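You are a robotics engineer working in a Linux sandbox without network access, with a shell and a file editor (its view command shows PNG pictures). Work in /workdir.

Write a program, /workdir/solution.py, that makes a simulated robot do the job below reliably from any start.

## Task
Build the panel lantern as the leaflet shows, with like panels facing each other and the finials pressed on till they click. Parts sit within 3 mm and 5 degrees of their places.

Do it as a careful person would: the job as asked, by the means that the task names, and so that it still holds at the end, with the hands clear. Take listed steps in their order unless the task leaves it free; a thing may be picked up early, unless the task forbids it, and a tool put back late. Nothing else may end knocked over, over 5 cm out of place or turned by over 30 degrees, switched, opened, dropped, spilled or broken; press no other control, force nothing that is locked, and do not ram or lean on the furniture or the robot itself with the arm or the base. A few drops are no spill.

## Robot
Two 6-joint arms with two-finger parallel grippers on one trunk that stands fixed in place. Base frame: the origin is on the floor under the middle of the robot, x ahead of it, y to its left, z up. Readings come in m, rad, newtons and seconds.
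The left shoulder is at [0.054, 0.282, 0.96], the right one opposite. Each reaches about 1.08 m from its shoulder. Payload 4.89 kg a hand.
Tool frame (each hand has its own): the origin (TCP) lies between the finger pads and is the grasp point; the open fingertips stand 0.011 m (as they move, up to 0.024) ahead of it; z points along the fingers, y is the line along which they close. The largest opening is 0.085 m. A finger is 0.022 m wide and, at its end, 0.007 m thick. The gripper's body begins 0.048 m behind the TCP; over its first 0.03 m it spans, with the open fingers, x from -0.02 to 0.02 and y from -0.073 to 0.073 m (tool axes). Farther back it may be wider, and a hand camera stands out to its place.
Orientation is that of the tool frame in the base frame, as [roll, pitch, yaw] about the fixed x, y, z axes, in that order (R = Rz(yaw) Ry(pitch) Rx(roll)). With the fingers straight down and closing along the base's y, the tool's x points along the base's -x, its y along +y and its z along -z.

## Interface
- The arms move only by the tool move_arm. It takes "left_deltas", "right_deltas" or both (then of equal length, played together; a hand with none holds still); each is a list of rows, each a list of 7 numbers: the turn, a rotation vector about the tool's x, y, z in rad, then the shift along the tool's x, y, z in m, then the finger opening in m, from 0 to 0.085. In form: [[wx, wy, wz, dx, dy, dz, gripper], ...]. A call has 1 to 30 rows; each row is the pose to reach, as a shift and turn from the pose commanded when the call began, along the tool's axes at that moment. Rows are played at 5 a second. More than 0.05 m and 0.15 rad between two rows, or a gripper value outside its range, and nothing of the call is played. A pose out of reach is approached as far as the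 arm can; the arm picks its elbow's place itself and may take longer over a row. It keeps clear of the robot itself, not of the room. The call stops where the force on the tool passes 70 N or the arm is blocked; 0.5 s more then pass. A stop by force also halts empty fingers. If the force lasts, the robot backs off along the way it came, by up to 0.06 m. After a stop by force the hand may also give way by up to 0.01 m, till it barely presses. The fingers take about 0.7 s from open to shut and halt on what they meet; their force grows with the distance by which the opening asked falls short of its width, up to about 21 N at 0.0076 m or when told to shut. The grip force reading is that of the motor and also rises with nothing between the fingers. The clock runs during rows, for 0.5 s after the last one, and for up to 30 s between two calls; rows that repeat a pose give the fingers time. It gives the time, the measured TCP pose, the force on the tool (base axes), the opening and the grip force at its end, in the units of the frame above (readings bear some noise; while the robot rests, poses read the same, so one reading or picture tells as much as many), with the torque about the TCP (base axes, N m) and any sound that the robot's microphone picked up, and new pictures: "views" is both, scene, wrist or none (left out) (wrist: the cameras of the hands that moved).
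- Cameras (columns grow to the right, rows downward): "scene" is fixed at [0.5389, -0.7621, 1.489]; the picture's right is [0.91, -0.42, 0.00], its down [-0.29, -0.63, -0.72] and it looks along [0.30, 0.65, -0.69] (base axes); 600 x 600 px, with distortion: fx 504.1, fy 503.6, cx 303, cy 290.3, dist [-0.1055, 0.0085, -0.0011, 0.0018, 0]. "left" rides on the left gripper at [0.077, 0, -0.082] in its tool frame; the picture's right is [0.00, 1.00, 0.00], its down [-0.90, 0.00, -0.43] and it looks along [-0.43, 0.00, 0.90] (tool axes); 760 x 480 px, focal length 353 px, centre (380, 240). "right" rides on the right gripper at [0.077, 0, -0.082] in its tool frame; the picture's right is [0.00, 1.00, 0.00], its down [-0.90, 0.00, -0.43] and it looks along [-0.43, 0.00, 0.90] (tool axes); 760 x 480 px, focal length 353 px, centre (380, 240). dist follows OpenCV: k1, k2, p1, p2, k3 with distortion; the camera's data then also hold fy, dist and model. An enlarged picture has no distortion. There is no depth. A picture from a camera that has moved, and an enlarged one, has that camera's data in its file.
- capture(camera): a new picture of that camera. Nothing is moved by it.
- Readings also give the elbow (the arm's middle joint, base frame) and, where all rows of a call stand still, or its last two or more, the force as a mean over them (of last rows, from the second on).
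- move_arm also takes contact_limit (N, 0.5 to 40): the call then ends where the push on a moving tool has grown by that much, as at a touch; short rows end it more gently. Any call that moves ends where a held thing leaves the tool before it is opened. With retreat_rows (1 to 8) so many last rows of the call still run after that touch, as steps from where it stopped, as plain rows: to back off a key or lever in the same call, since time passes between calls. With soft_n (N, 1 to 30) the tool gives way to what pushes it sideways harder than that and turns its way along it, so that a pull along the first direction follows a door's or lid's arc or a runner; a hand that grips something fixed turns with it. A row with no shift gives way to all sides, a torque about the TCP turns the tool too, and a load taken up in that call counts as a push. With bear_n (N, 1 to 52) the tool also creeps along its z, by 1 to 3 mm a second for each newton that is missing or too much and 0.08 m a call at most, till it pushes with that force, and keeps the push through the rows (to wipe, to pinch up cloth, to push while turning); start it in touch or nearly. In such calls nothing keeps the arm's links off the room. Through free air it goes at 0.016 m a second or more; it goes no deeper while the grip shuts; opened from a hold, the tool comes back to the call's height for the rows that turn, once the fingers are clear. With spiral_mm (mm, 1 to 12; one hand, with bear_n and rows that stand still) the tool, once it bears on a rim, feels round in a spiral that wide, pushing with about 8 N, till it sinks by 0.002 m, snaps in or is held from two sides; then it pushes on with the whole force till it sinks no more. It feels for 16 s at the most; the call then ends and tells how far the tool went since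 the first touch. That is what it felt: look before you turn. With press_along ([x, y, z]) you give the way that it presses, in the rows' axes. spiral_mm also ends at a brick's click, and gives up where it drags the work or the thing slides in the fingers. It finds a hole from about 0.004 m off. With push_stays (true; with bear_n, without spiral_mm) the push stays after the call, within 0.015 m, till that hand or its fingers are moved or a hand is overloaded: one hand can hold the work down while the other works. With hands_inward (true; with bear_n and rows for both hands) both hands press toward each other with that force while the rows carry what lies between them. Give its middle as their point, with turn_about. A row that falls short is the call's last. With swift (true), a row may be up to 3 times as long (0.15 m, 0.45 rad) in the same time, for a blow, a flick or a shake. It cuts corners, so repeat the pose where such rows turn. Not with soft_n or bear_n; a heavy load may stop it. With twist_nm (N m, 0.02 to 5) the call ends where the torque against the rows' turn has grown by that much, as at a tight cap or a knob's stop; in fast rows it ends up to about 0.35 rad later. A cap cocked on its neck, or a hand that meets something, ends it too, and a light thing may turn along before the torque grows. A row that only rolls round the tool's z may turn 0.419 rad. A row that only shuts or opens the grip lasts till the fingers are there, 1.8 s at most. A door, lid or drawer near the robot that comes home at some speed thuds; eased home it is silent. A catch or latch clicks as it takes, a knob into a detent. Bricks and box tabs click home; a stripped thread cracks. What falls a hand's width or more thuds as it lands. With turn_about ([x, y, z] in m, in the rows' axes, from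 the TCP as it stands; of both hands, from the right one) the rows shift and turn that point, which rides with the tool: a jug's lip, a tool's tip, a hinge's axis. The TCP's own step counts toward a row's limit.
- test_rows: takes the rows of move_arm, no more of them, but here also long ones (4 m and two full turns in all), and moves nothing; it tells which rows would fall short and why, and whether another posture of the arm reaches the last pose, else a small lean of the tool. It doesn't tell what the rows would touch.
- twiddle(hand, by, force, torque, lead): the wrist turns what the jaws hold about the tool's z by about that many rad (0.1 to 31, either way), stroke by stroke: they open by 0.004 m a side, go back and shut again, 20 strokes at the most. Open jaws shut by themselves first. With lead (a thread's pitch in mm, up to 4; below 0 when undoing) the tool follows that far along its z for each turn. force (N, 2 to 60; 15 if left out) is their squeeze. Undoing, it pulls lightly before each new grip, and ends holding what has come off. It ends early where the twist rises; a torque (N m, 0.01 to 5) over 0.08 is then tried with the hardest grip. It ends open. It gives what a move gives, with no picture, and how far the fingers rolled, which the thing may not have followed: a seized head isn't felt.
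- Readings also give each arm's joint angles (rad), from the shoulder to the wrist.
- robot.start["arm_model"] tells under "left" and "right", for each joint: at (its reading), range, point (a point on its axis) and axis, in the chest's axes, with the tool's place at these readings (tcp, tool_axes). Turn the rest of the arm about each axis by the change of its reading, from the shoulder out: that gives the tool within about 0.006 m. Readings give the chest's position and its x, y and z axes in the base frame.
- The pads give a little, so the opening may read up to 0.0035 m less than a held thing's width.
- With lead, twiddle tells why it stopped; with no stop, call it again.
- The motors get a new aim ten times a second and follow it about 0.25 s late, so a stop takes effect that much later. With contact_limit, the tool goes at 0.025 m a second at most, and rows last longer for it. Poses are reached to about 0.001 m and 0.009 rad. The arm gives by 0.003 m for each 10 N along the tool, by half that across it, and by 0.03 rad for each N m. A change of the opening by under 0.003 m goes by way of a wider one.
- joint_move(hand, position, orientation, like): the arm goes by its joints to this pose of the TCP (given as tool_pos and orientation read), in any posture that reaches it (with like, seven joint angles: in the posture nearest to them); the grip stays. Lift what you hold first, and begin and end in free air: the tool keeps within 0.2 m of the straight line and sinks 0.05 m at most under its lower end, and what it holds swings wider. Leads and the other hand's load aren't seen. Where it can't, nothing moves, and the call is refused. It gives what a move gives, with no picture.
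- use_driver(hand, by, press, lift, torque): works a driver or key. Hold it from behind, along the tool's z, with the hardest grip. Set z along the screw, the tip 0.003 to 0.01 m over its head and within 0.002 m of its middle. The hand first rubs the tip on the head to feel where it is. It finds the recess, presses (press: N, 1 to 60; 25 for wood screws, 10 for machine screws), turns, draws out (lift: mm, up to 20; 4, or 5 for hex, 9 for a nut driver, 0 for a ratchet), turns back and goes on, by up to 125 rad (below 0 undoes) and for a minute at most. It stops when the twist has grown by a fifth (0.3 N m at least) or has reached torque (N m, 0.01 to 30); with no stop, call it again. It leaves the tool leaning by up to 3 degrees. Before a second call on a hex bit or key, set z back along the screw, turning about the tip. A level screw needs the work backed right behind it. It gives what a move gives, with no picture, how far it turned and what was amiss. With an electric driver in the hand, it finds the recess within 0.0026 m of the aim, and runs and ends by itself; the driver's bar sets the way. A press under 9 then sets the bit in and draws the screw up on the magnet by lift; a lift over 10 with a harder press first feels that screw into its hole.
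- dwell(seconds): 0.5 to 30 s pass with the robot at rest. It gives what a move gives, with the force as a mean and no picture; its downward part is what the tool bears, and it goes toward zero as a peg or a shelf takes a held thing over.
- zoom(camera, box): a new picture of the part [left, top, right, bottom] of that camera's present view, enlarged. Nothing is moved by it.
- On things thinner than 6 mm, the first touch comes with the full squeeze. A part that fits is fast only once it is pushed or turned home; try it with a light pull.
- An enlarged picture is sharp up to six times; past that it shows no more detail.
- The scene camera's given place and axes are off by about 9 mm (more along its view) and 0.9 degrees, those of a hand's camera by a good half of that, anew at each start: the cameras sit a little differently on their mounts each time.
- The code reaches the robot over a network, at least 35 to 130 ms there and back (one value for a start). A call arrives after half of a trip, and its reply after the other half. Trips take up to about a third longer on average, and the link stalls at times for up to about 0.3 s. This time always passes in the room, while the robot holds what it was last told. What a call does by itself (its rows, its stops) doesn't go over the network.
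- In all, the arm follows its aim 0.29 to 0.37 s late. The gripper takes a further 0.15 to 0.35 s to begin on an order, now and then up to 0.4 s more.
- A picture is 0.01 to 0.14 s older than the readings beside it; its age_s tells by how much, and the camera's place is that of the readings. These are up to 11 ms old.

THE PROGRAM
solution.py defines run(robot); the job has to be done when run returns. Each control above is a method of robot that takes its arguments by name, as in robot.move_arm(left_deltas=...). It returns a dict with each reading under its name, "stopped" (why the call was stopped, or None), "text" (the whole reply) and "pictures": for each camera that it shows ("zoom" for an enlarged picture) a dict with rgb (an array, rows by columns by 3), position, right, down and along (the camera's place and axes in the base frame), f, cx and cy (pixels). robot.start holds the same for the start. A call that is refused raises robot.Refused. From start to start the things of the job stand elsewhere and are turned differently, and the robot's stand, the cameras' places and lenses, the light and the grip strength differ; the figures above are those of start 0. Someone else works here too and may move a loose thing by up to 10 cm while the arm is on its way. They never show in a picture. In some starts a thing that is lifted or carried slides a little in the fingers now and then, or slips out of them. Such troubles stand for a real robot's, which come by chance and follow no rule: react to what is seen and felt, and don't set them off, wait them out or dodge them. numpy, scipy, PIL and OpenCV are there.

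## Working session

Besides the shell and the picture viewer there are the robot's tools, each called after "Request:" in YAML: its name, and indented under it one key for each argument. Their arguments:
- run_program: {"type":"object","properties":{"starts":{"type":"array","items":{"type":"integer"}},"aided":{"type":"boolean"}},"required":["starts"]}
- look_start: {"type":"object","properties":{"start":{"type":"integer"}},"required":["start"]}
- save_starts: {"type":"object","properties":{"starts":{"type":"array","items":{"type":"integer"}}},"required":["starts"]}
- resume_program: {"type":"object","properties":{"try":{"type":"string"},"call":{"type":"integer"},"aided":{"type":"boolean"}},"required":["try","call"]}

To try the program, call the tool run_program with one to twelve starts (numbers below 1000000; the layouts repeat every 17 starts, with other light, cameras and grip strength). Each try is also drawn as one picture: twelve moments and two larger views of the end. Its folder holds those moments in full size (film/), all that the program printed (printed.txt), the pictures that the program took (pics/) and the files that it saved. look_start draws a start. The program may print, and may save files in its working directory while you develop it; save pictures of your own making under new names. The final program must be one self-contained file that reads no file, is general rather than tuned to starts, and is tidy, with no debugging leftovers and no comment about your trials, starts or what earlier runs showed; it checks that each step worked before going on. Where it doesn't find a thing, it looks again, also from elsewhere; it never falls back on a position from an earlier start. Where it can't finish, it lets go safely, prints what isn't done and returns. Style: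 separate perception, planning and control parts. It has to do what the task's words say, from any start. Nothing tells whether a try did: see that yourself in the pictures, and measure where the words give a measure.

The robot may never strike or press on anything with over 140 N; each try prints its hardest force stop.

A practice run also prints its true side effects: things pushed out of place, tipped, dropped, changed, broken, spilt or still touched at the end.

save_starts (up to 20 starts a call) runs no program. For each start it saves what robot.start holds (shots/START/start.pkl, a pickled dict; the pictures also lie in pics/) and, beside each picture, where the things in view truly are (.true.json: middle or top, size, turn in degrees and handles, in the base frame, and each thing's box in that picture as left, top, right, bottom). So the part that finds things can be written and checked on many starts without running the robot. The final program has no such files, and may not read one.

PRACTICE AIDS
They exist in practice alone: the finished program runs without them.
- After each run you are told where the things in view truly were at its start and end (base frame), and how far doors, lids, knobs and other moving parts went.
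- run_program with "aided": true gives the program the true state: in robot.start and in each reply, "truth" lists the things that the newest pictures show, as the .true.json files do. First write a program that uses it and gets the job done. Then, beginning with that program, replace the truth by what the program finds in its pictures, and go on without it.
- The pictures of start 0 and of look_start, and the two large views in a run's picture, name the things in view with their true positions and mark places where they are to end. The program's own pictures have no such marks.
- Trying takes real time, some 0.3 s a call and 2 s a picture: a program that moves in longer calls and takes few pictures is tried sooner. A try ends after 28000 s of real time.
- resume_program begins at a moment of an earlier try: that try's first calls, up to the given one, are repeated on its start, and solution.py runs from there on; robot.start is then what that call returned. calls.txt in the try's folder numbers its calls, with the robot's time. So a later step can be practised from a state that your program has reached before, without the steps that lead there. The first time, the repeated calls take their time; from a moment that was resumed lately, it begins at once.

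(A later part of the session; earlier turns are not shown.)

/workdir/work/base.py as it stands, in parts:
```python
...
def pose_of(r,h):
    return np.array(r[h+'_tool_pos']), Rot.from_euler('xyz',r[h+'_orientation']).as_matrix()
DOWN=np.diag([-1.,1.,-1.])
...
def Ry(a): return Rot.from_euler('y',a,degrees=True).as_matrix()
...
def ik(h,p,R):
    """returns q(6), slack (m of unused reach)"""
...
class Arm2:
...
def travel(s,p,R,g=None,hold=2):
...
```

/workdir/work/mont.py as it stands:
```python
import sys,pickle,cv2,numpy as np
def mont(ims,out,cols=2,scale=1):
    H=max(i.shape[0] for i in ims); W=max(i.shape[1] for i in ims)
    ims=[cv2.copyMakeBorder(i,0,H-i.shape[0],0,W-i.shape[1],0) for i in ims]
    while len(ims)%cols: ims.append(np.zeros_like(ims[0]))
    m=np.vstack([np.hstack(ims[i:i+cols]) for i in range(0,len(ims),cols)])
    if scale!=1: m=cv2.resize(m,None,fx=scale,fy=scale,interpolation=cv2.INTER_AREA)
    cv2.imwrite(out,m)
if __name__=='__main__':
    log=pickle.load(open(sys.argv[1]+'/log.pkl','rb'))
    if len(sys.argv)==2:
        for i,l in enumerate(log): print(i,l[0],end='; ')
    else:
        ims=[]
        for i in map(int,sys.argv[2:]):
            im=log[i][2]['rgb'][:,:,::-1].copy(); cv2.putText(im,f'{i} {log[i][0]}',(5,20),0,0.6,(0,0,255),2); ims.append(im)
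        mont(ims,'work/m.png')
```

Request:
run_program:
  starts: [11]

```text
start 11: the program ran to its end; ended at 165 s after 98 calls; force stops 0; side effects: none; picture: runs/005_start11/film.png
truly, at the start (base frame, m): battery candle middle [0.728, 0.165, 0.773], turned 179.0 degrees; opal chimney middle [0.783, -0.402, 0.789], turned 144.0 degrees; grooved post middle [0.769, 0.3, 0.835], turned -90.0 degrees; grooved post middle [0.834, 0.3, 0.835], turned -90.0 degrees; grooved post middle [0.899, 0.3, 0.835], turned -90.0 degrees; grooved post middle [0.964, 0.3, 0.835], turned -90.0 degrees; fabric panel middle [0.9, 0.19, 0.811], turned -90.0 degrees; fabric panel middle [0.768, 0.19, 0.811], turned -90.0 degrees; fabric panel middle [0.965, 0.19, 0.811], turned -90.0 degrees; fabric panel middle [0.835, 0.19, 0.811], turned -90.0 degrees; crown frame middle [0.914, -0.2, 0.769], turned -90.0 degrees; opal diffuser middle [0.953, -0.425, 0.763], turned -20.0 degrees; finial middle [0.687, -0.198, 0.752], turned 103.0 degrees; finial middle [0.792, -0.182, 0.764], turned -22.0 degrees; finial middle [0.701, -0.124, 0.752], turned 104.0 degrees; finial middle [0.729, -0.041, 0.764], turned -91.0 degrees
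truly, at the end (base frame, m): battery candle middle [0.918, -0.001, 0.799], turned 172.0 degrees; opal chimney middle [0.919, 0.0, 0.815], turned 144.0 degrees; grooved post middle [0.98, -0.058, 0.839], turned -90.0 degrees; grooved post middle [0.977, 0.058, 0.839], turned -90.0 degrees; grooved post middle [0.914, -0.06, 0.834], turned -92.0 degrees; grooved post middle [0.861, 0.057, 0.839], turned -90.0 degrees; fabric panel middle [0.9, 0.19, 0.811], turned -90.0 degrees; fabric panel middle [0.768, 0.19, 0.812], turned -90.0 degrees; fabric panel middle [0.965, 0.19, 0.811], turned -90.0 degrees; fabric panel middle [0.835, 0.19, 0.811], turned -90.0 degrees; crown frame middle [0.914, -0.2, 0.769], turned -90.0 degrees; opal diffuser middle [0.953, -0.425, 0.763], turned -20.0 degrees; finial middle [0.687, -0.198, 0.752], turned 103.0 degrees; finial middle [0.792, -0.182, 0.764], turned -22.0 degrees; finial middle [0.701, -0.124, 0.752], turned 104.0 degrees; finial middle [0.729, -0.041, 0.764], turned -91.0 degrees
e tool got None
   >> ["stopped in row 4 (left hand): the force on the tool changed by as much as was asked; the commanded pose now lies on the row's line, as far along as the tool got"] ['stopped', 'text', 't', 'stopped in row 4 (left hand)', 'pictures']
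133.7 left go [ 0.8562 -0.0575  0.9064] err [-0.3  0.7  0.1] [-0.04  0.11 -0.04] F [0.6, 0.0, -0.4] w 0.04 0.1 slack 0.122 None None
134.7 left go [ 0.8329 -0.0568  0.9258] err [ 0.1  0.2 -0.8] [ 0.04 -0.11 -0.01] F [-0.4, -0.8, -0.9] w 0.04 0.1 slack 0.140 None None
136.1 left go [ 0.833  -0.0566  1.025 ] err [ 0.6 -0.9  0.8] [0.   0.11 0.06] F [0.3, -0.1, 0.3] w 0.04 0.0 slack 0.125 None None
139.1 left travel [0.9219 0.3    0.9744] err [-1.1  0.5  0.7] [0.13 0.27 0.36] slack 0.200 None
140.3 left go [0.9219 0.3    0.9144] err [-0.5 -0.3 -1. ] [-0.26 -0.46 -0.03] F [0.4, -1.0, 0.1] w 0.04 0.0 slack 0.206 None None
141.7 left go [0.9602 0.3    0.8822] err [-0.3 -0.2 -0.1] [-0.    0.11 -0.  ] F [0.2, 0.6, -0.2] w 0.04 0.1 slack 0.169 None None
143.3 left go [0.9599 0.2998 0.8821] err [0.  0.1 0. ] [0. 0. 0.] F [0.1, 1.4, 0.4] w 0.018 19.7 slack 0.169 None None
144.7 left go [0.9599 0.2999 0.9071] err [ 0.1 -0.2  0.1] [0. 0. 0.] F [-0.1, -0.3, 0.3] w 0.018 19.6 slack 0.169 None None
146.5 left go [0.9602 0.3    1.0722] err [-0.2  0.5  0.6] [0. 0. 0.] F [-0.1, 0.5, 0.0] w 0.018 19.4 slack 0.141 None None
148.9 left go [0.8562 0.058  1.0712] err [-0.3  0.3 -1.5] [ 0.21 -0.02 -0.07] F [0.3, -1.3, -0.5] w 0.018 19.7 slack 0.158 None None
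150.5 left go [0.8562 0.058  0.9102] err [ 0.3 -0.4  1.3] [ 0.21 -0.02 -0.19] F [0.8, -0.6, 0.0] w 0.018 19.1 slack 0.186 None None
151.5 left go [0.8562 0.058  0.9092] err [ 0.5 -0.3 -0.8] [-0.32  0.21  0.23] F [-0.7, -0.3, 0.0] w 0.018 19.6 slack 0.186 None None
153.7 left go [0.8562 0.058  0.8822] err [-0.4 -0.4  3.8] [-0.17 -0.31  0.18] F [1.1, 0.2, 7.0] w 0.018 20.6 slack 0.186 None None
155.7 left go [0.8558 0.0576 0.886 ] err [-0.1 -0.1  0.1] [ 0.04 -0.11  0.04] F [0.3, 0.6, -1.1] w 0.0397 0.1 slack 0.187 None None
156.7 left go [0.8327 0.0575 0.9054] err [ 0.2 -0.4 -3.1] [ 0.15  0.34 -0.11] F [0.6, -0.5, -0.2] w 0.0397 0.1 slack 0.206 None None
158.2 left go [0.8329 0.0571 1.0023] err [ 1.   0.2 -0.9] [ 0.04  0.17 -0.02] F [-0.2, 1.0, -0.5] w 0.0397 0.0 slack 0.194 None None
161.4 right travel [ 0.8853 -0.0189  1.0097] err [-1.3  0.1 -0.2] [ 0.06 -0.06  0.  ] slack 0.004 None
164.7 right travel [ 0.7 -0.3  1. ] err [ 1.6 -0.3  1.9] [-0.21 -0.    0.21] slack 0.210 None
```

```bash
cd /workdir; head -c 9000 runs/005*/printed.txt | cut -c1-190; python3 work/mont.py runs/005_start11
```

```text
2.6 left travel [0.6708 0.165  0.8527] err [-0.   0.7  0.6] [-0.08  0.03 -0.14] slack 0.365 None
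4.5 left go [0.697  0.165  0.8247] err [-0.4  0.1 -0.6] [-0.18  0.03 -0.19] F [-0.2, 0.1, -0.4] w 0.0606 0.0 slack 0.344 None None
5.9 left go [0.722  0.165  0.7814] err [1.  0.  0.5] [ 0.08 -0.19  0.25] F [-0.5, 0.8, -0.7] w 0.0606 0.1 slack 0.321 None None
7.7 left go [0.723  0.165  0.7819] err [-0.2  0.  -0.2] [ 0.   -0.11  0.  ] F [0.5, -0.4, -0.1] w 0.0376 19.4 slack 0.320 None None
9.0 left go [0.6978 0.165  0.825 ] err [-0.8 -0.4 -1. ] [-0.    0.11 -0.  ] F [0.0, 0.6, 0.8] w 0.0376 20.0 slack 0.343 None None
10.6 left go [0.697  0.1646 0.954 ] err [ 0.1 -0.6  0.6] [0. 0. 0.] F [-0.3, 0.0, 0.2] w 0.0376 20.2 slack 0.320 None None
12.7 left travel [0.774  0.05   1.0294] err [ 0.5  0.6 -0.1] [ 0.28  0.21 -0.05] slack 0.176 None
16.7 right travel [ 0.7473 -0.0399  1.0351] err [-0.7 -0.2  0.5] [ 0.17  0.08 -0.05] slack 0.261 None
20.7 right travel [ 0.7 -0.3  1. ] err [ 0.5 -0.6  0.5] [-0.32 -0.23 -0.03] slack 0.210 None
23.1 left travel [0.912  0.     0.8574] err [ 0.9 -2.2  0.2] [ 0.08 -0.08  0.01] slack 0.070 None
24.3 left go [0.912  0.     0.8174] err [-0.4  0.8  0.9] [ 0.08 -0.08  0.01] F [0.0, -0.9, -0.4] w 0.0376 20.3 slack 0.072 None None
25.7 left go [0.912  0.     0.8024] err [ 0.4  0.5 12.1] [ 0.08 -0.08  0.01] F [0.8, -0.7, 0.5] w 0.0376 19.3 slack 0.073 stopped in row 4 (left hand): the force on the tool changed by as mu
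   >> ["stopped in row 4 (left hand): the force on the tool changed by as much as was asked; the commanded pose now lies on the row's line, as far along as the tool got"] ['stopped', 'text',
27.3 left go [9.124e-01 5.000e-04 8.145e-01] err [-0.1  0.1  0.1] [0. 0. 0.] F [0.6, -0.7, -0.2] w 0.0605 0.0 slack 0.072 None None
28.7 left go [8.723e-01 6.000e-04 8.839e-01] err [-0.2  1.3  0.1] [-0.36  0.17 -0.08] F [-0.3, 0.7, 0.0] w 0.0605 0.0 slack 0.103 None None
32.2 left travel [0.65 0.3  1.05] err [-0.7 -1.5  0.4] [-0.18  0.09 -0.01] slack 0.364 None
34.3 right travel [ 0.7911 -0.402   0.8906] err [ 1.2 -0.5  0.3] [ 0.09 -0.03  0.08] slack 0.128 None
36.6 right travel [ 0.744  -0.402   0.8795] err [-0.3  0.2 -1.3] [-0.08  0.09  0.16] slack 0.350 None
38.2 right go [ 0.779  -0.402   0.8189] err [-1.1  0.6  0.4] [ 0.08 -0.02 -0.39] F [0.7, -0.7, 0.2] w 0.0751 0.0 slack 0.321 None None
40.3 right go [ 0.7779 -0.4014  0.8193] err [ 0.  -0.1 -0.1] [-0.   -0.06  0.06] F [0.5, 0.0, 0.6] w 0.0507 20.2 slack 0.322 None None
42.0 right go [ 0.7779 -0.4015  0.9692] err [-0.5 -0.3  0.1] [0. 0. 0.] F [0.8, 0.5, 0.1] w 0.0507 19.6 slack 0.294 None None
45.1 right travel [ 0.776  -0.05    1.0669] err [0.5 1.  0.4] [ 0.02 -0.02  0.22] slack 0.160 None
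48.5 left travel [0.7397 0.0608 1.0128] err [0.1 0.4 0.7] [ 0.12 -0.3   0.19] slack 0.264 None
52.1 left travel [0.65 0.3  1.05] err [ 1.   0.4 -1.3] [ 0.02  0.09 -0.19] slack 0.364 None
54.3 right travel [0.914  0.     0.9149] err [-1.4 -1.7 -0.9] [0.02 0.21 0.1 ] slack 0.062 None
57.4 right go [0.914  0.     0.8569] err [1.2 1.  0.7] [0.02 0.21 0.1 ] F [-0.2, 0.2, -0.2] w 0.0507 19.8 slack 0.069 None None
59.3 right go [0.914  0.     0.8399] err [0.  0.3 5.1] [ 0.08 -0.31 -0.45] F [0.1, -0.6, 0.3] w 0.0507 19.9 slack 0.070 stopped in row 5 (right hand): the force on the tool changed by as muc
   >> ["stopped in row 5 (right hand): the force on the tool changed by as much as was asked; the commanded pose now lies on the row's line, as far along as the tool got"] ['stopped', 'text'
61.1 right go [9.14e-01 3.00e-04 8.45e-01] err [ 0.  -0.1  0. ] [0. 0. 0.] F [-0.9, 0.1, -0.1] w 0.0751 0.1 slack 0.070 None None
62.5 right go [8.740e-01 2.000e-04 9.143e-01] err [ 0.3  0.1 -0.5] [0. 0. 0.] F [0.2, -0.9, -0.2] w 0.0751 0.1 slack 0.097 None None
66.1 right travel [ 0.8455 -0.425   0.8631] err [ 0.8 -0.3  2.8] [-0.03  0.28  0.19] slack 0.265 None
68.6 right travel [ 0.8472 -0.2     0.9048] err [ 0.7  0.5 -1.8] [-0.09 -0.18  0.3 ] slack 0.151 None
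71.2 right travel [ 0.7 -0.3  1. ] err [-1.4  0.9  1. ] [-0.21 -0.06 -0.21] slack 0.210 None
73.0 left travel [0.7269 0.3    0.9744] err [-0.1 -0.4 -0.6] [-0.06 -0.08 -0.16] slack 0.393 None
74.2 left go [0.7269 0.3    0.9144] err [-0.1 -0.4  0.8] [0. 0. 0.] F [0.2, 0.1, 0.4] w 0.0406 0.1 slack 0.402 None None
75.6 left go [0.7652 0.3    0.8822] err [-1.   0.9 -0.7] [ 0.    0.06 -0.  ] F [-0.5, -0.4, 0.8] w 0.0406 0.0 slack 0.365 None None
77.0 left go [0.7642 0.3009 0.8815] err [ 0.   0.  -0.1] [0. 0. 0.] F [0.0, 0.1, 0.0] w 0.0179 19.8 slack 0.366 None None
78.5 left go [0.7642 0.3009 0.9064] err [0.8 0.1 0.3] [0. 0. 0.] F [-0.5, 0.5, -0.5] w 0.0179 19.8 slack 0.366 None None
80.3 left go [0.7652 0.3    1.0722] err [ 0.2  0.4 -0.7] [0. 0. 0.] F [0.0, 0.8, -0.7] w 0.0179 19.2 slack 0.326 None None
83.6 left go [ 0.9722 -0.058   1.0712] err [ 1.6 -0.3  1. ] [-0.13 -0.02  0.05] F [-0.1, 0.5, -0.4] w 0.0179 20.0 slack 0.002 None None
85.4 left go [ 0.9722 -0.058   0.9102] err [-1.4  1.1 -0.2] [ 0.32 -0.02  0.06] F [-0.8, -0.5, -0.2] w 0.0179 19.7 slack 0.025 None None
86.4 left go [ 0.9722 -0.058   0.9092] err [ 0.2 -0.4  0.4] [-0.21 -0.08  0.02] F [0.3, 0.1, 0.5] w 0.0179 20.0 slack 0.025 None None
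88.6 left go [ 0.9722 -0.058   0.8822] err [ 0.1 -0.1  3.1] [-0.2  -0.31  0.07] F [-0.7, 0.1, 5.6] w 0.0179 19.7 slack 0.025 None None
90.4 left go [ 0.9723 -0.0581  0.8853] err [ 0.   0.  -0.1] [ 0.07  0.11 -0.03] F [-0.8, -0.5, -1.9] w 0.0401 0.1 slack 0.026 None None
91.4 left go [ 0.9493 -0.0581  0.9045] err [-0.3  1.  -1.9] [0.15 0.29 0.01] F [0.6, -0.1, 0.5] w 0.0401 0.0 slack 0.044 None None
92.8 left go [ 0.949  -0.0571  1.0026] err [ 0.6 -1.4 -0.6] [ 0.04  0.17 -0.08] F [-0.6, 0.5, -0.7] w 0.0401 0.2 slack 0.035 None None
96.1 left travel [0.7919 0.3    0.9744] err [ 0.  -0.7 -0.5] [-0.13  0.1  -0.07] slack 0.329 None
97.3 left go [0.7919 0.3    0.9144] err [0.3 0.4 0.1] [ 0.19 -0.4   0.05] F [-0.5, -0.3, -1.5] w 0.0401 0.0 slack 0.337 None None
98.7 left go [0.8302 0.3    0.8822] err [-0.2  0.5 -1. ] [ 0.    0.11 -0.  ] F [-0.3, 0.2, -0.7] w 0.0401 0.0 slack 0.300 None None
100.3 left go [0.83   0.3005 0.8812] err [ 0.   0.1 -0.1] [0. 0. 0.] F [-0.7, 0.1, -0.3] w 0.018 19.6 slack 0.300 None None
101.7 left go [0.83   0.3006 0.9061] err [-0.5 -0.1  0.3] [0. 0. 0.] F [0.3, -0.1, -0.2] w 0.018 20.0 slack 0.300 None None
103.5 left go [0.8302 0.3    1.0722] err [0.3 0.5 0.2] [0. 0. 0.] F [0.3, 1.2, 0.4] w 0.018 20.0 slack 0.266 None None
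105.9 left go [0.9722 0.058  1.0712] err [-0.6 -0.1  0.3] [ 0.06 -0.19 -0.02] F [0.0, 0.4, -0.2] w 0.018 20.3 slack 0.058 None None
107.7 left go [0.9722 0.058  0.9102] err [ 0.1 -0.8 -0.2] [-0.13  0.21 -0.07] F [-0.1, 0.3, -0.5] w 0.018 20.1 slack 0.081 None None
108.7 left go [0.9722 0.058  0.9092] err [ 0.   0.2 -0.7] [-0.13  0.32 -0.07] F [-0.1, 0.3, 0.5] w 0.018 19.3 slack 0.082 None None
110.9 left go [0.9722 0.058  0.8822] err [0.3 0.1 3. ] [-0.02 -0.31 -0.12] F [0.1, -0.5, 4.3] w 0.018 19.7 slack 0.082 None None
112.7 left go [0.9725 0.0581 0.8852] err [0. 0. 0.] [0. 0. 0.] F [-0.3, -0.3, 0.3] w 0.0402 0.0 slack 0.082 None None
113.7 left go [0.9495 0.0581 0.9045] err [-0.1  0.4 -2.1] [-0.   -0.06  0.07] F [-0.5, 0.1, -0.3] w 0.0402 0.2 slack 0.103 None None
115.1 left go [0.9494 0.0585 1.0024] err [ 0.2 -0.2  0. ] [ 0.    0.17 -0.07] F [0.9, 0.8, 0.5] w 0.0402 0.0 slack 0.093 None None
117.7 left travel [0.8569 0.3    0.9744] err [-2.1 -1.3  0.3] [ 0.32 -0.08  0.41] slack 0.265 None
118.9 left go [0.8569 0.3    0.9144] err [ 0.4  0.5 -0.7] [0. 0. 0.] F [0.6, 0.2, -0.1] w 0.0402 0.1 slack 0.271 None None
120.3 left go [0.8952 0.3    0.8822] err [ 0.1 -0.5  0.7] [0. 0. 0.] F [-0.5, -0.4, 0.7] w 0.0402 0.1 slack 0.234 None None
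121.9 left go [0.8953 0.2995 0.8829] err [ 0.   0.  -0.1] [0. 0. 0.] F [0.8, 0.2, -0.1] w 0.0178 19.8 slack 0.234 None None
123.3 left go [0.8953 0.2995 0.9078] err [ 0.2  0.  -0.1] [0. 0. 0.] F [-0.7, 1.4, -0.7] w 0.0178 19.3 slack 0.233 None None
125.1 left go [0.8952 0.3    1.0722] err [ 0.   1.3 -0.5] [ 0.    0.06 -0.07] F [-0.2, -0.4, -0.8] w 0.0178 20.3 slack 0.203 None None
127.9 left go [ 0.8562 -0.058   1.0712] err [-0.3 -0.3  1.8] [-0.21 -0.13 -0.04] F [-0.1, -0.5, 0.0] w 0.0178 20.0 slack 0.095 None None
129.7 left go [ 0.8562 -0.058   0.9102] err [-0.8 -0.9  0.2] [-0.24 -0.08 -0.08] F [0.4, 0.4, -0.2] w 0.0178 19.5 slack 0.121 None None
130.7 left go [ 0.8562 -0.058   0.9092] err [-0.1  0.4 -0.1] [ 0.17  0.09 -0.18] F [0.1, 0.3, -1.1] w 0.0178 19.9 slack 0.121 None None
132.2 left go [ 0.8562 -0.058   0.8822] err [ 0.   0.5 24.2] [ 0.21 -0.02 -0.07] F [0.2, -0.3, 0.3] w 0.0178 20.5 slack 0.122 stopped in row 4 (left hand): the force on the tool changed by a
0 candle; 1 candle held; 2 candle side; 3 candle in; 4 chimney; 5 chim held; 6 chim side; 7 chim in; 8 diffuser; 9 crown; 10 crown hole; 11 finial; 12 posts; 
```

```bash
cd /workdir; python3 work/mont.py runs/005_start11 0 1 2 3 4 6; cp work/m.png work/m0.png;  python3 work/mont.py runs/005_start11 7 8 9 10 11 12; cp work/m.png work/m1.png
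```

```text
(no output)
```

View /workdir/work/m0.png

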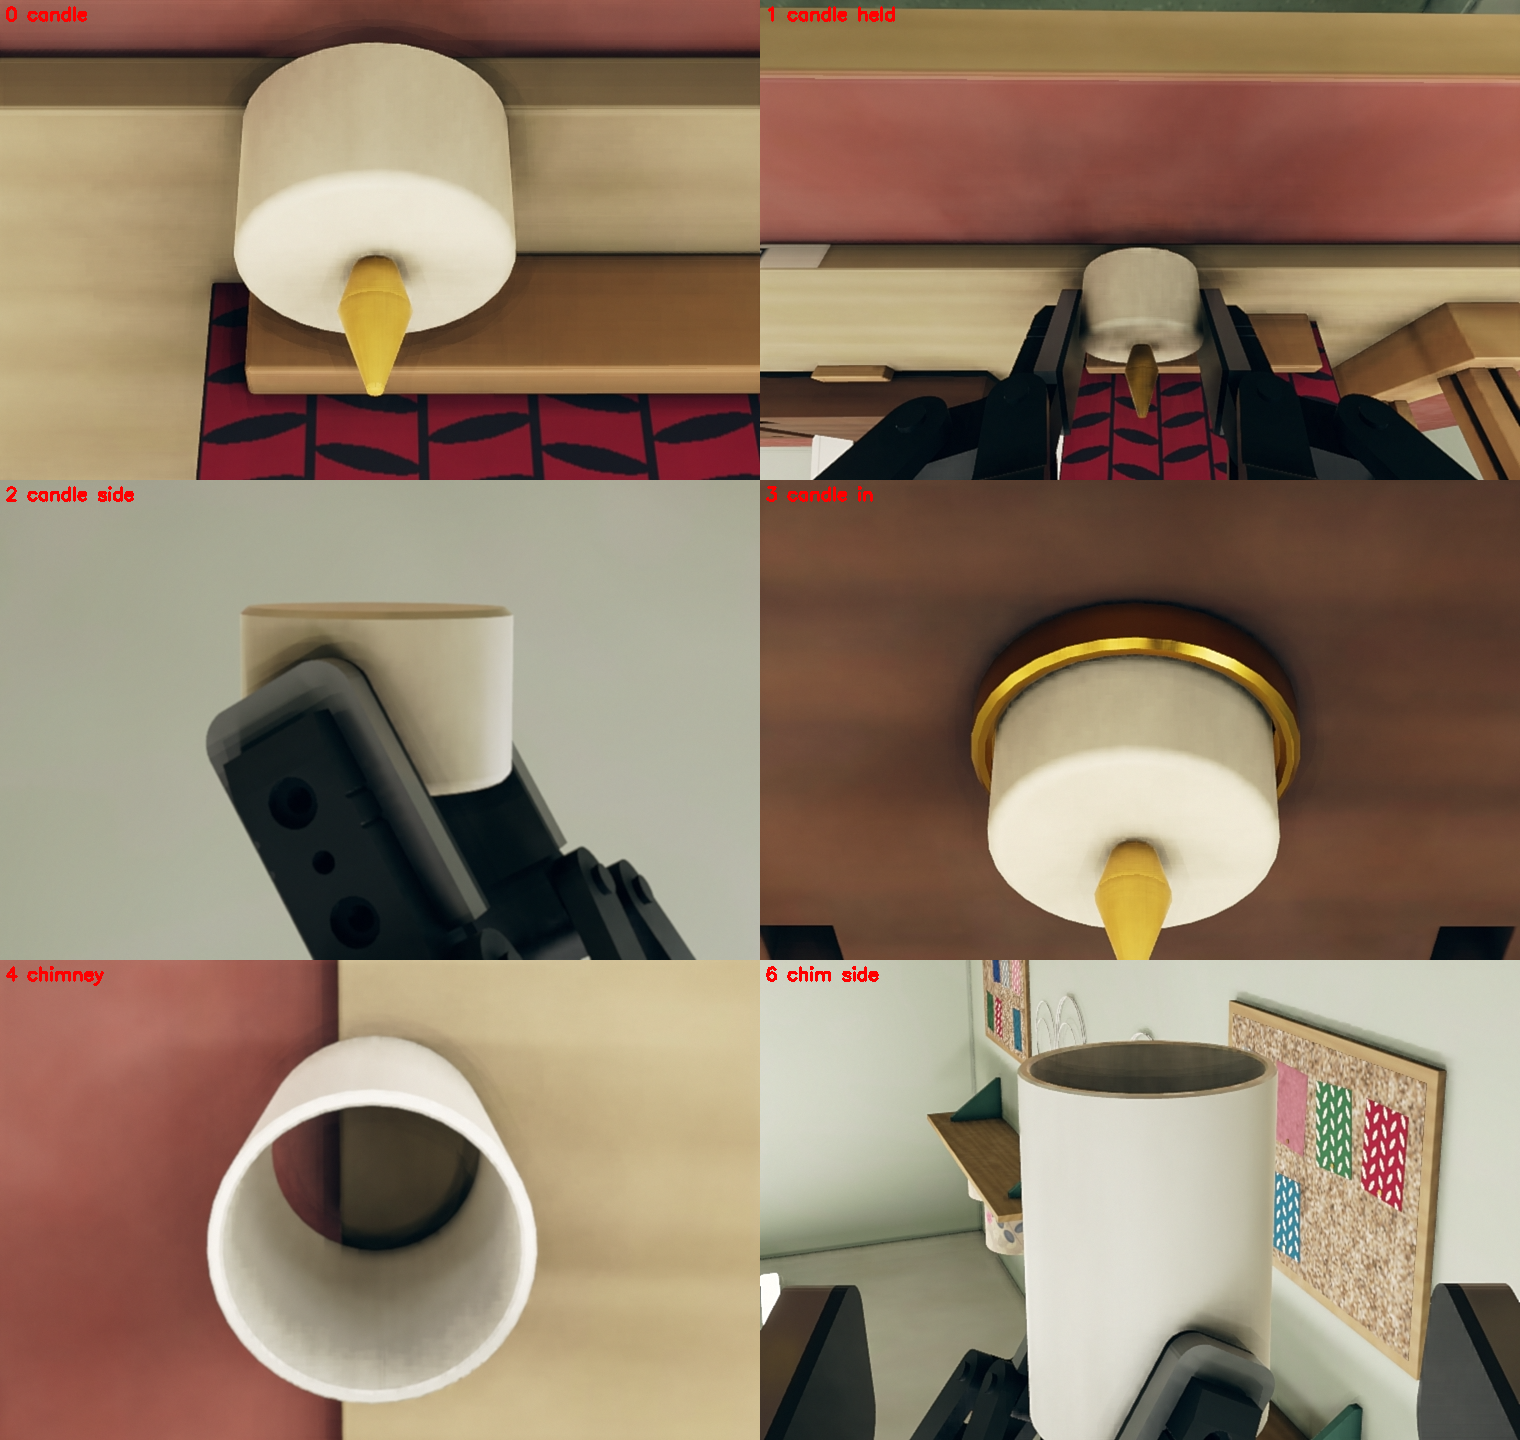

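View /workdir/work/m1.png

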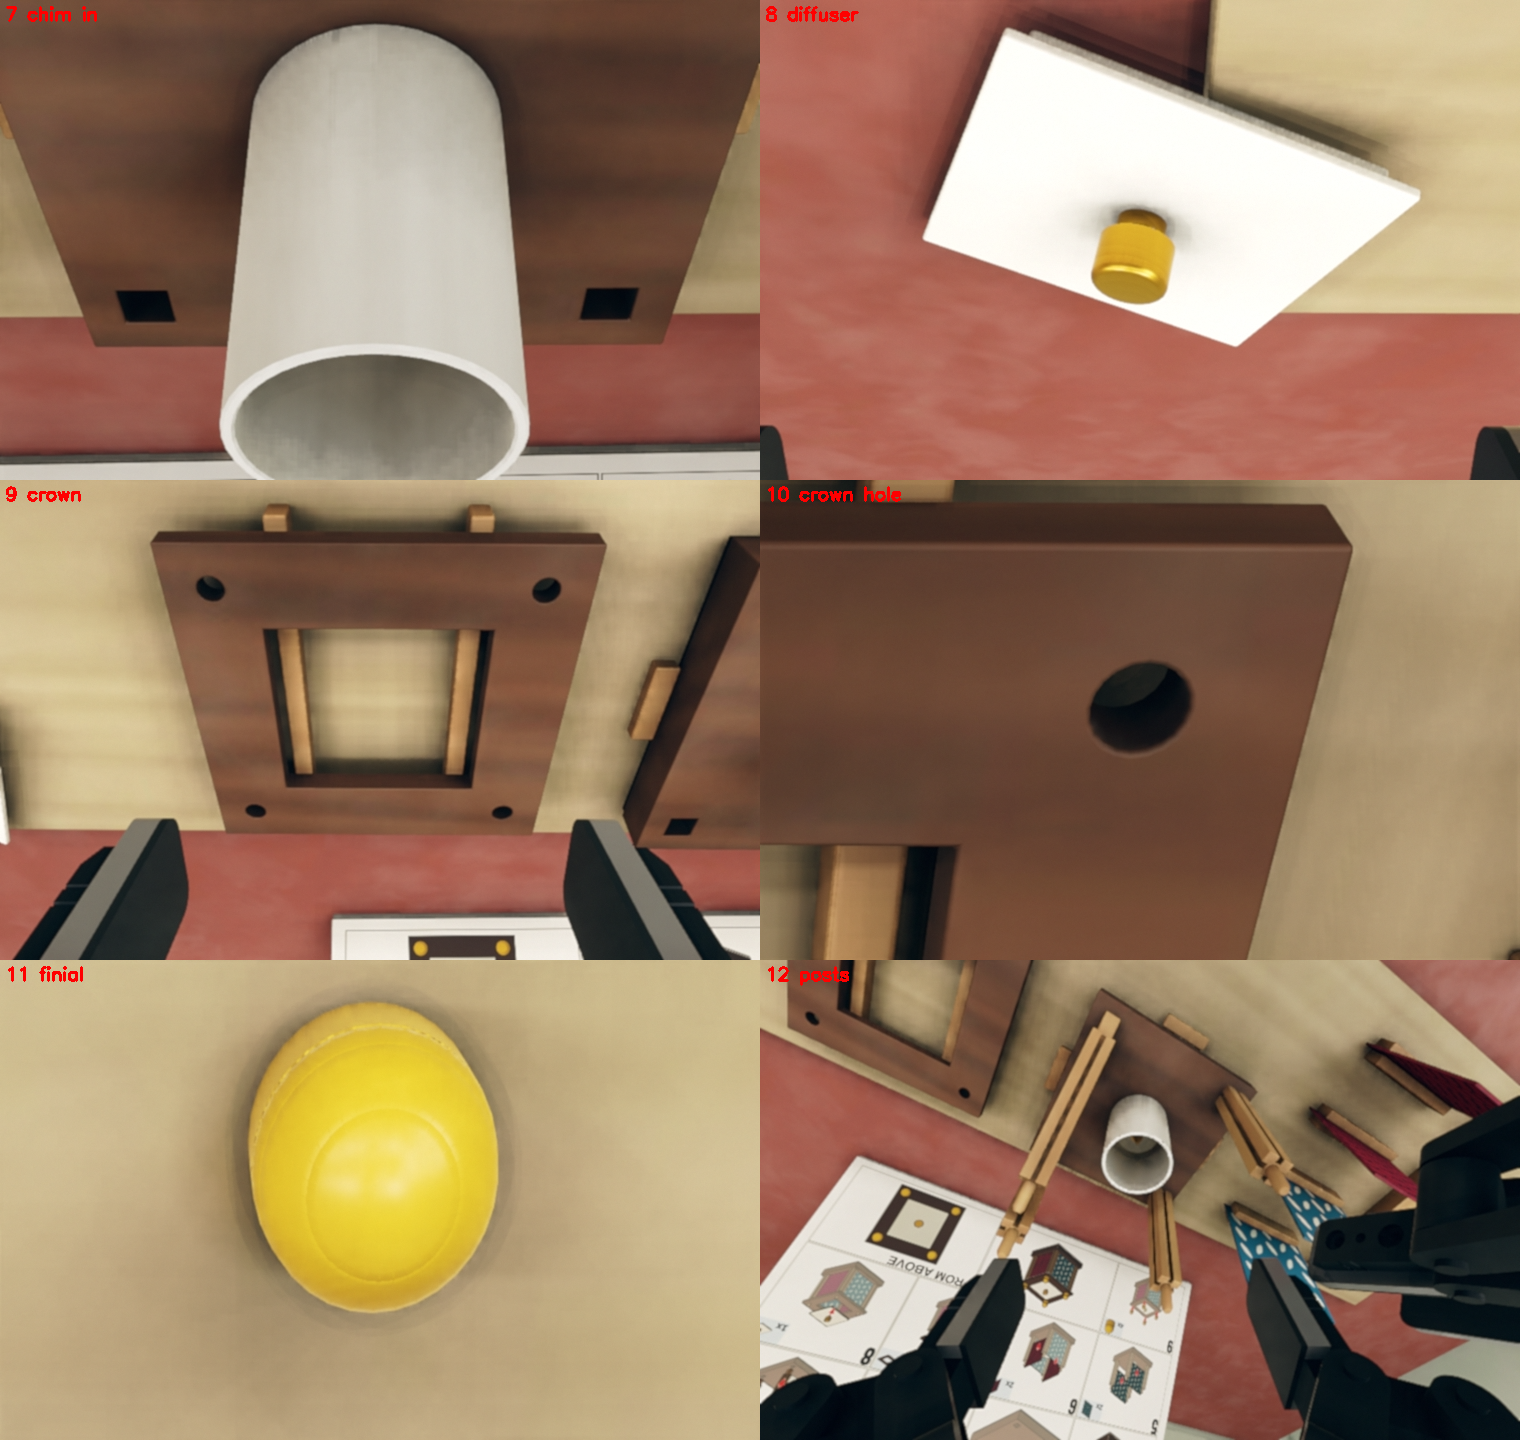

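```bash
cd /workdir; cat work/base.py > solution.py; cat >> solution.py <<'E'
def run(robot):
    np.set_printoptions(precision=2,suppress=True,linewidth=200)
    L=Arm2(robot,'left',[])
    T=Ry(-45)@DOWN; P=np.array([0.88,0.0,1.1])
    L.travel(P,T)
    p0,R0=L.p.copy(),L.R.copy(); cmd=p0.copy(); q0=ik('left',p0,R0)[0]
    def step(d,n=1,hold=0,**kw):
        nonlocal cmd
        d=np.array(d)/1000; cmd=cmd+d
        rows=[[0,0,0]+[float(x) for x in R0.T@d*k/n]+[0.085] for k in range(1,n+1)]; rows+=[rows[-1]]*hold
        r=robot.move_arm(left_deltas=rows,views='none',**kw); p,R=pose_of(r,'left')
        print('%.1f'%r['t'],d*1000,n,hold,'err',(p-cmd)*1000,np.degrees(Rot.from_matrix(R@R0.T).as_rotvec()),'q',1000*(ik('left',p,R)[0]-ik('left',cmd,R0)[0]))
    for i in range(3): step([0,0,0])
    for i in range(10): step([0,0,-1])
    for i in range(8): step([0,0,-0.2])
    for i in range(4): step([0,0,-8],2)
    for i in range(3): step([0,0,-4],2,4)
    for i in range(3): step([0,0,0])
    for i in range(8): step([0,0.2,0])
    for i in range(8): step([0.2,0,0])
    for i in range(3): step([0,0,10]); step([0,0,-10])
    for i in range(6): step([0,0,-3],3,contact_limit=3)
E
```

```text
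(no output)
```

Request:
run_program:
  starts: [11,3]

```text
start 11: the program ran to its end; ended at 69 s after 60 calls; force stops 0; side effects: none; picture: runs/006_start11/film.png
truly, at the start (base frame, m): battery candle middle [0.728, 0.165, 0.773], turned 179.0 degrees; opal chimney middle [0.783, -0.402, 0.789], turned 144.0 degrees; grooved post middle [0.769, 0.3, 0.835], turned -90.0 degrees; grooved post middle [0.834, 0.3, 0.835], turned -90.0 degrees; grooved post middle [0.899, 0.3, 0.835], turned -90.0 degrees; grooved post middle [0.964, 0.3, 0.835], turned -90.0 degrees; fabric panel middle [0.9, 0.19, 0.811], turned -90.0 degrees; fabric panel middle [0.768, 0.19, 0.811], turned -90.0 degrees; fabric panel middle [0.965, 0.19, 0.811], turned -90.0 degrees; fabric panel middle [0.835, 0.19, 0.811], turned -90.0 degrees; crown frame middle [0.914, -0.2, 0.769], turned -90.0 degrees; opal diffuser middle [0.953, -0.425, 0.763], turned -20.0 degrees; finial middle [0.687, -0.198, 0.752], turned 103.0 degrees; finial middle [0.792, -0.182, 0.764], turned -22.0 degrees; finial middle [0.701, -0.124, 0.752], turned 104.0 degrees; finial middle [0.729, -0.041, 0.764], turned -91.0 degrees
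truly, at the end (base frame, m): battery candle middle [0.728, 0.165, 0.773], turned 179.0 degrees; opal chimney middle [0.783, -0.402, 0.789], turned 144.0 degrees; grooved post middle [0.769, 0.3, 0.835], turned -90.0 degrees; grooved post middle [0.834, 0.3, 0.835], turned -90.0 degrees; grooved post middle [0.899, 0.3, 0.835], turned -90.0 degrees; grooved post middle [0.964, 0.3, 0.835], turned -90.0 degrees; fabric panel middle [0.9, 0.19, 0.811], turned -90.0 degrees; fabric panel middle [0.768, 0.19, 0.811], turned -90.0 degrees; fabric panel middle [0.965, 0.19, 0.811], turned -90.0 degrees; fabric panel middle [0.835, 0.19, 0.811], turned -90.0 degrees; crown frame middle [0.914, -0.2, 0.769], turned -90.0 degrees; opal diffuser middle [0.953, -0.425, 0.763], turned -20.0 degrees; finial middle [0.687, -0.198, 0.752], turned 103.0 degrees; finial middle [0.792, -0.182, 0.764], turned -22.0 degrees; finial middle [0.701, -0.124, 0.752], turned 104.0 degrees; finial middle [0.729, -0.041, 0.764], turned -91.0 degrees
 [-1.22 -0.42 -0.78 -0.94 -0.83 -0.94]
41.6 [0.  0.2 0. ] 1 0 err [ 0.2  1.4 -0.5] [0. 0. 0.] q [-1.8  -1.15  3.48  2.71 -1.22 -1.38]
42.6 [0.  0.2 0. ] 1 0 err [ 0.2  1.3 -0.5] [0. 0. 0.] q [-1.68 -1.    3.22  2.57 -1.14 -1.28]
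43.6 [0.  0.2 0. ] 1 0 err [ 0.2  1.1 -0.5] [0. 0. 0.] q [-1.43 -0.72  2.69  2.27 -0.97 -1.1 ]
44.6 [0.  0.2 0. ] 1 0 err [ 0.2  0.9 -0.5] [0. 0. 0.] q [-1.19 -0.44  2.17  1.98 -0.81 -0.91]
45.6 [0.  0.2 0. ] 1 0 err [ 0.2  0.7 -0.5] [0. 0. 0.] q [-0.95 -0.16  1.65  1.69 -0.64 -0.73]
46.6 [0.  0.2 0. ] 1 0 err [-0.3  1.3  0.8] [0. 0. 0.] q [-1.42 -3.09  3.55  0.76 -0.96 -1.09]
47.6 [0.2 0.  0. ] 1 0 err [-0.5  1.1  0.4] [0. 0. 0.] q [-1.08 -2.98  4.39  1.64 -0.73 -0.82]
48.6 [0.2 0.  0. ] 1 0 err [-0.7  1.1  0.4] [0. 0. 0.] q [-0.98 -3.43  5.22  1.99 -0.66 -0.75]
49.6 [0.2 0.  0. ] 1 0 err [-0.9  1.1  0.4] [0. 0. 0.] q [-0.87 -3.89  6.05  2.34 -0.59 -0.67]
50.6 [0.2 0.  0. ] 1 0 err [-1.1  1.1  0.4] [0. 0. 0.] q [-0.77 -4.35  6.88  2.69 -0.52 -0.59]
51.6 [0.2 0.  0. ] 1 0 err [-0.2  1.7  0.5] [0. 0. 0.] q [-1.96 -3.21  4.58  1.79 -1.33 -1.5 ]
52.6 [0.2 0.  0. ] 1 0 err [-0.1  0.7  0.1] [0. 0. 0.] q [-0.8  -1.29  2.11  0.99 -0.54 -0.61]
53.6 [0.2 0.  0. ] 1 0 err [-0.3  0.7  0.1] [0. 0. 0.] q [-0.69 -1.75  2.94  1.34 -0.47 -0.53]
54.6 [0.2 0.  0. ] 1 0 err [-0.6  0.7  0.1] [0. 0. 0.] q [-0.54 -2.44  4.19  1.86 -0.37 -0.41]
55.6 [ 0.  0. 10.] 1 0 err [-0.3  0.7 -0.4] [0. 0. 0.] q [-0.69 -1.43  3.66  2.38 -0.47 -0.53]
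56.6 [  0.   0. -10.] 1 0 err [-0.5  0.7  0.2] [0. 0. 0.] q [-0.59 -2.28  3.64  1.48 -0.4  -0.45]
57.7 [ 0.  0. 10.] 1 0 err [-0.4  0.7  0.7] [0. 0. 0.] q [-0.64 -2.4   2.53  0.26 -0.44 -0.49]
58.7 [  0.   0. -10.] 1 0 err [0.4 1.  0.3] [0. 0. 0.] q [-1.41 -0.7   0.54  0.14 -0.96 -1.08]
59.7 [ 0.  0. 10.] 1 0 err [0.  1.  0.5] [0. 0. 0.] q [-1.21 -1.76  1.93  0.41 -0.82 -0.93]
60.7 [  0.   0. -10.] 1 0 err [0.1 0.8 0.8] [0. 0. 0.] q [-1.02 -1.47  0.61 -0.65 -0.69 -0.78]
62.1 [ 0.  0. -3.] 3 0 err [0.2 1.  0.2] [0. 0. 0.] q [-1.31 -1.09  1.51  0.69 -0.89 -1.  ]
63.5 [ 0.  0. -3.] 3 0 err [0.2 1.1 0.3] [0. 0. 0.] q [-1.43 -1.3   1.64  0.64 -0.97 -1.1 ]
64.9 [ 0.  0. -3.] 3 0 err [0.1 1.1 0.2] [0. 0. 0.] q [-1.38 -1.45  2.18  1.02 -0.94 -1.06]
66.3 [ 0.  0. -3.] 3 0 err [-0.4  0.9  0.4] [0. 0. 0.] q [-0.89 -2.46  3.48  1.2  -0.6  -0.68]
67.7 [ 0.  0. -3.] 3 0 err [-0.2  0.6  0.1] [0. 0. 0.] q [-0.62 -1.36  2.25  1.02 -0.42 -0.48]
69.1 [ 0.  0. -3.] 3 0 err [-0.3  0.7  0.3] [0. 0. 0.] q [-0.69 -1.88  2.68  0.94 -0.47 -0.53]

start 3: the program ran to its end; ended at 69 s after 60 calls; force stops 0; side effects: none; picture: runs/006_start3/film.png
truly, at the start (base frame, m): battery candle middle [0.648, 0.114, 0.761], turned 158.0 degrees; opal chimney middle [0.646, -0.18, 0.777], turned -52.0 degrees; grooved post middle [0.719, 0.35, 0.835], turned -90.0 degrees; grooved post middle [0.784, 0.35, 0.835], turned -90.0 degrees; grooved post middle [0.849, 0.35, 0.835], turned -90.0 degrees; grooved post middle [0.914, 0.35, 0.835], turned -90.0 degrees; fabric panel middle [0.85, 0.24, 0.811], turned -90.0 degrees; fabric panel middle [0.718, 0.24, 0.812], turned -90.0 degrees; fabric panel middle [0.915, 0.24, 0.811], turned -90.0 degrees; fabric panel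 middle [0.785, 0.24, 0.811], turned -90.0 degrees; crown frame middle [0.864, -0.15, 0.769], turned -90.0 degrees; opal diffuser middle [0.891, -0.32, 0.765], turned -38.0 degrees; finial middle [0.685, 0.046, 0.764], turned 169.0 degrees; finial middle [0.684, -0.006, 0.764], turned 146.0 degrees; finial middle [0.688, -0.288, 0.764], turned 56.0 degrees; finial middle [0.733, -0.262, 0.764], turned -112.0 degrees
truly, at the end (base frame, m): battery candle middle [0.648, 0.114, 0.761], turned 158.0 degrees; opal chimney middle [0.646, -0.18, 0.777], turned -52.0 degrees; grooved post middle [0.719, 0.35, 0.835], turned -90.0 degrees; grooved post middle [0.784, 0.35, 0.835], turned -90.0 degrees; grooved post middle [0.849, 0.35, 0.835], turned -90.0 degrees; grooved post middle [0.914, 0.35, 0.835], turned -90.0 degrees; fabric panel middle [0.85, 0.24, 0.811], turned -90.0 degrees; fabric panel middle [0.718, 0.24, 0.812], turned -90.0 degrees; fabric panel middle [0.915, 0.24, 0.811], turned -90.0 degrees; fabric panel middle [0.785, 0.24, 0.811], turned -90.0 degrees; crown frame middle [0.864, -0.15, 0.769], turned -90.0 degrees; opal diffuser middle [0.891, -0.32, 0.765], turned -38.0 degrees; finial middle [0.685, 0.046, 0.764], turned 169.0 degrees; finial middle [0.684, -0.006, 0.764], turned 146.0 degrees; finial middle [0.688, -0.288, 0.764], turned 56.0 degrees; finial middle [0.733, -0.262, 0.764], turned -112.0 degrees
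    0.45]
43.6 [0.  0.2 0. ] 1 0 err [ 1.9 -1.3  1.3] [0. 0. 0.] q [  0.61   5.18 -12.88  -7.82   0.41   0.46]
44.6 [0.  0.2 0. ] 1 0 err [ 1.9 -1.5  1.4] [0. 0. 0.] q [  0.85   5.39 -13.52  -8.31   0.58   0.65]
45.6 [0.  0.2 0. ] 1 0 err [ 1.9 -1.7  1.4] [0. 0. 0.] q [  1.09   5.67 -14.04  -8.6    0.74   0.84]
46.6 [0.  0.2 0. ] 1 0 err [ 1.9 -1.8  0.3] [0. 0. 0.] q [  1.22   6.61 -12.84  -6.49   0.82   0.93]
47.6 [0.2 0.  0. ] 1 0 err [ 1.7 -1.7  0.4] [0. 0. 0.] q [  1.2    5.94 -11.89  -6.21   0.81   0.92]
48.6 [0.2 0.  0. ] 1 0 err [ 1.5 -1.8  0.4] [0. 0. 0.] q [  1.42   5.63 -11.33  -6.01   0.96   1.09]
49.6 [0.2 0.  0. ] 1 0 err [ 1.3 -1.8  0.4] [0. 0. 0.] q [  1.52   5.17 -10.52  -5.66   1.03   1.16]
50.6 [0.2 0.  0. ] 1 0 err [ 1.1 -1.8  0.4] [0. 0. 0.] q [ 1.62  4.72 -9.7  -5.32  1.1   1.24]
51.6 [0.2 0.  0. ] 1 0 err [ 1.5 -1.3  1.2] [0. 0. 0.] q [  0.81   4.35 -11.12  -6.93   0.55   0.62]
52.6 [0.2 0.  0. ] 1 0 err [ 1.2 -1.4  1.2] [0. 0. 0.] q [  1.09   3.81 -10.14  -6.56   0.74   0.83]
53.6 [0.2 0.  0. ] 1 0 err [ 1.  -1.4  1.2] [0. 0. 0.] q [ 1.19  3.35 -9.32 -6.21  0.81  0.91]
54.6 [0.2 0.  0. ] 1 0 err [ 1.8 -0.8  1.1] [0. 0. 0.] q [  0.06   4.43 -10.95  -6.54   0.04   0.04]
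55.6 [ 0.  0. 10.] 1 0 err [ 0.9 -1.5  1.6] [0.   0.   0.06] q [  1.57   3.31 -10.29  -7.52   1.74   1.97]
56.6 [  0.   0. -10.] 1 0 err [ 0.9 -1.4  0.9] [ 0.   -0.06  0.  ] q [ 1.33  3.31 -7.81 -3.78  1.19  0.74]
57.6 [ 0.  0. 10.] 1 0 err [ 0.8 -1.5  2.3] [ 0.   -0.06  0.  ] q [ 1.5   2.36 -9.73 -6.69  1.31  0.87]
58.6 [  0.   0. -10.] 1 0 err [ 0.5 -0.4  2. ] [ 0.   -0.06  0.  ] q [ 0.32  0.2  -5.02 -3.89  0.5  -0.03]
59.6 [ 0.  0. 10.] 1 0 err [ 0.1 -1.9  2.2] [ 0.   -0.06  0.  ] q [ 2.34  1.37 -7.72 -5.84  1.88  1.52]
60.6 [  0.   0. -10.] 1 0 err [ 0.6 -0.   2.5] [ 0.   -0.06  0.  ] q [-0.22 -0.5  -5.06 -4.52  0.14 -0.44]
62.0 [ 0.  0. -3.] 3 0 err [ 1.9 -1.8  1.5] [ 0.   -0.06  0.  ] q [  1.31   5.69 -13.73  -7.33   1.17   0.72]
63.4 [ 0.  0. -3.] 3 0 err [ 1.9 -1.7  1.9] [ 0.   -0.06  0.  ] q [  1.18   5.2  -13.93  -7.98   1.09   0.63]
64.8 [ 0.  0. -3.] 3 0 err [ 1.8 -1.6  2. ] [ 0.   -0.06  0.  ] q [  1.11   4.71 -13.32  -7.85   1.04   0.58]
66.2 [ 0.  0. -3.] 3 0 err [ 1.7 -0.   1.2] [ 0.   -0.06  0.  ] q [-0.78  2.86 -7.75 -3.73 -0.24 -0.87]
67.7 [ 0.  0. -3.] 3 0 err [ 1.5 -1.7  1. ] [ 0.   -0.06  0.  ] q [  1.39   4.87 -11.    -5.43   1.23   0.78]
69.1 [ 0.  0. -3.] 3 0 err [ 1.8 -1.3  1.6] [ 0.   -0.06  0.  ] q [  0.75   4.48 -11.88  -6.56   0.8    0.3 ]
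```

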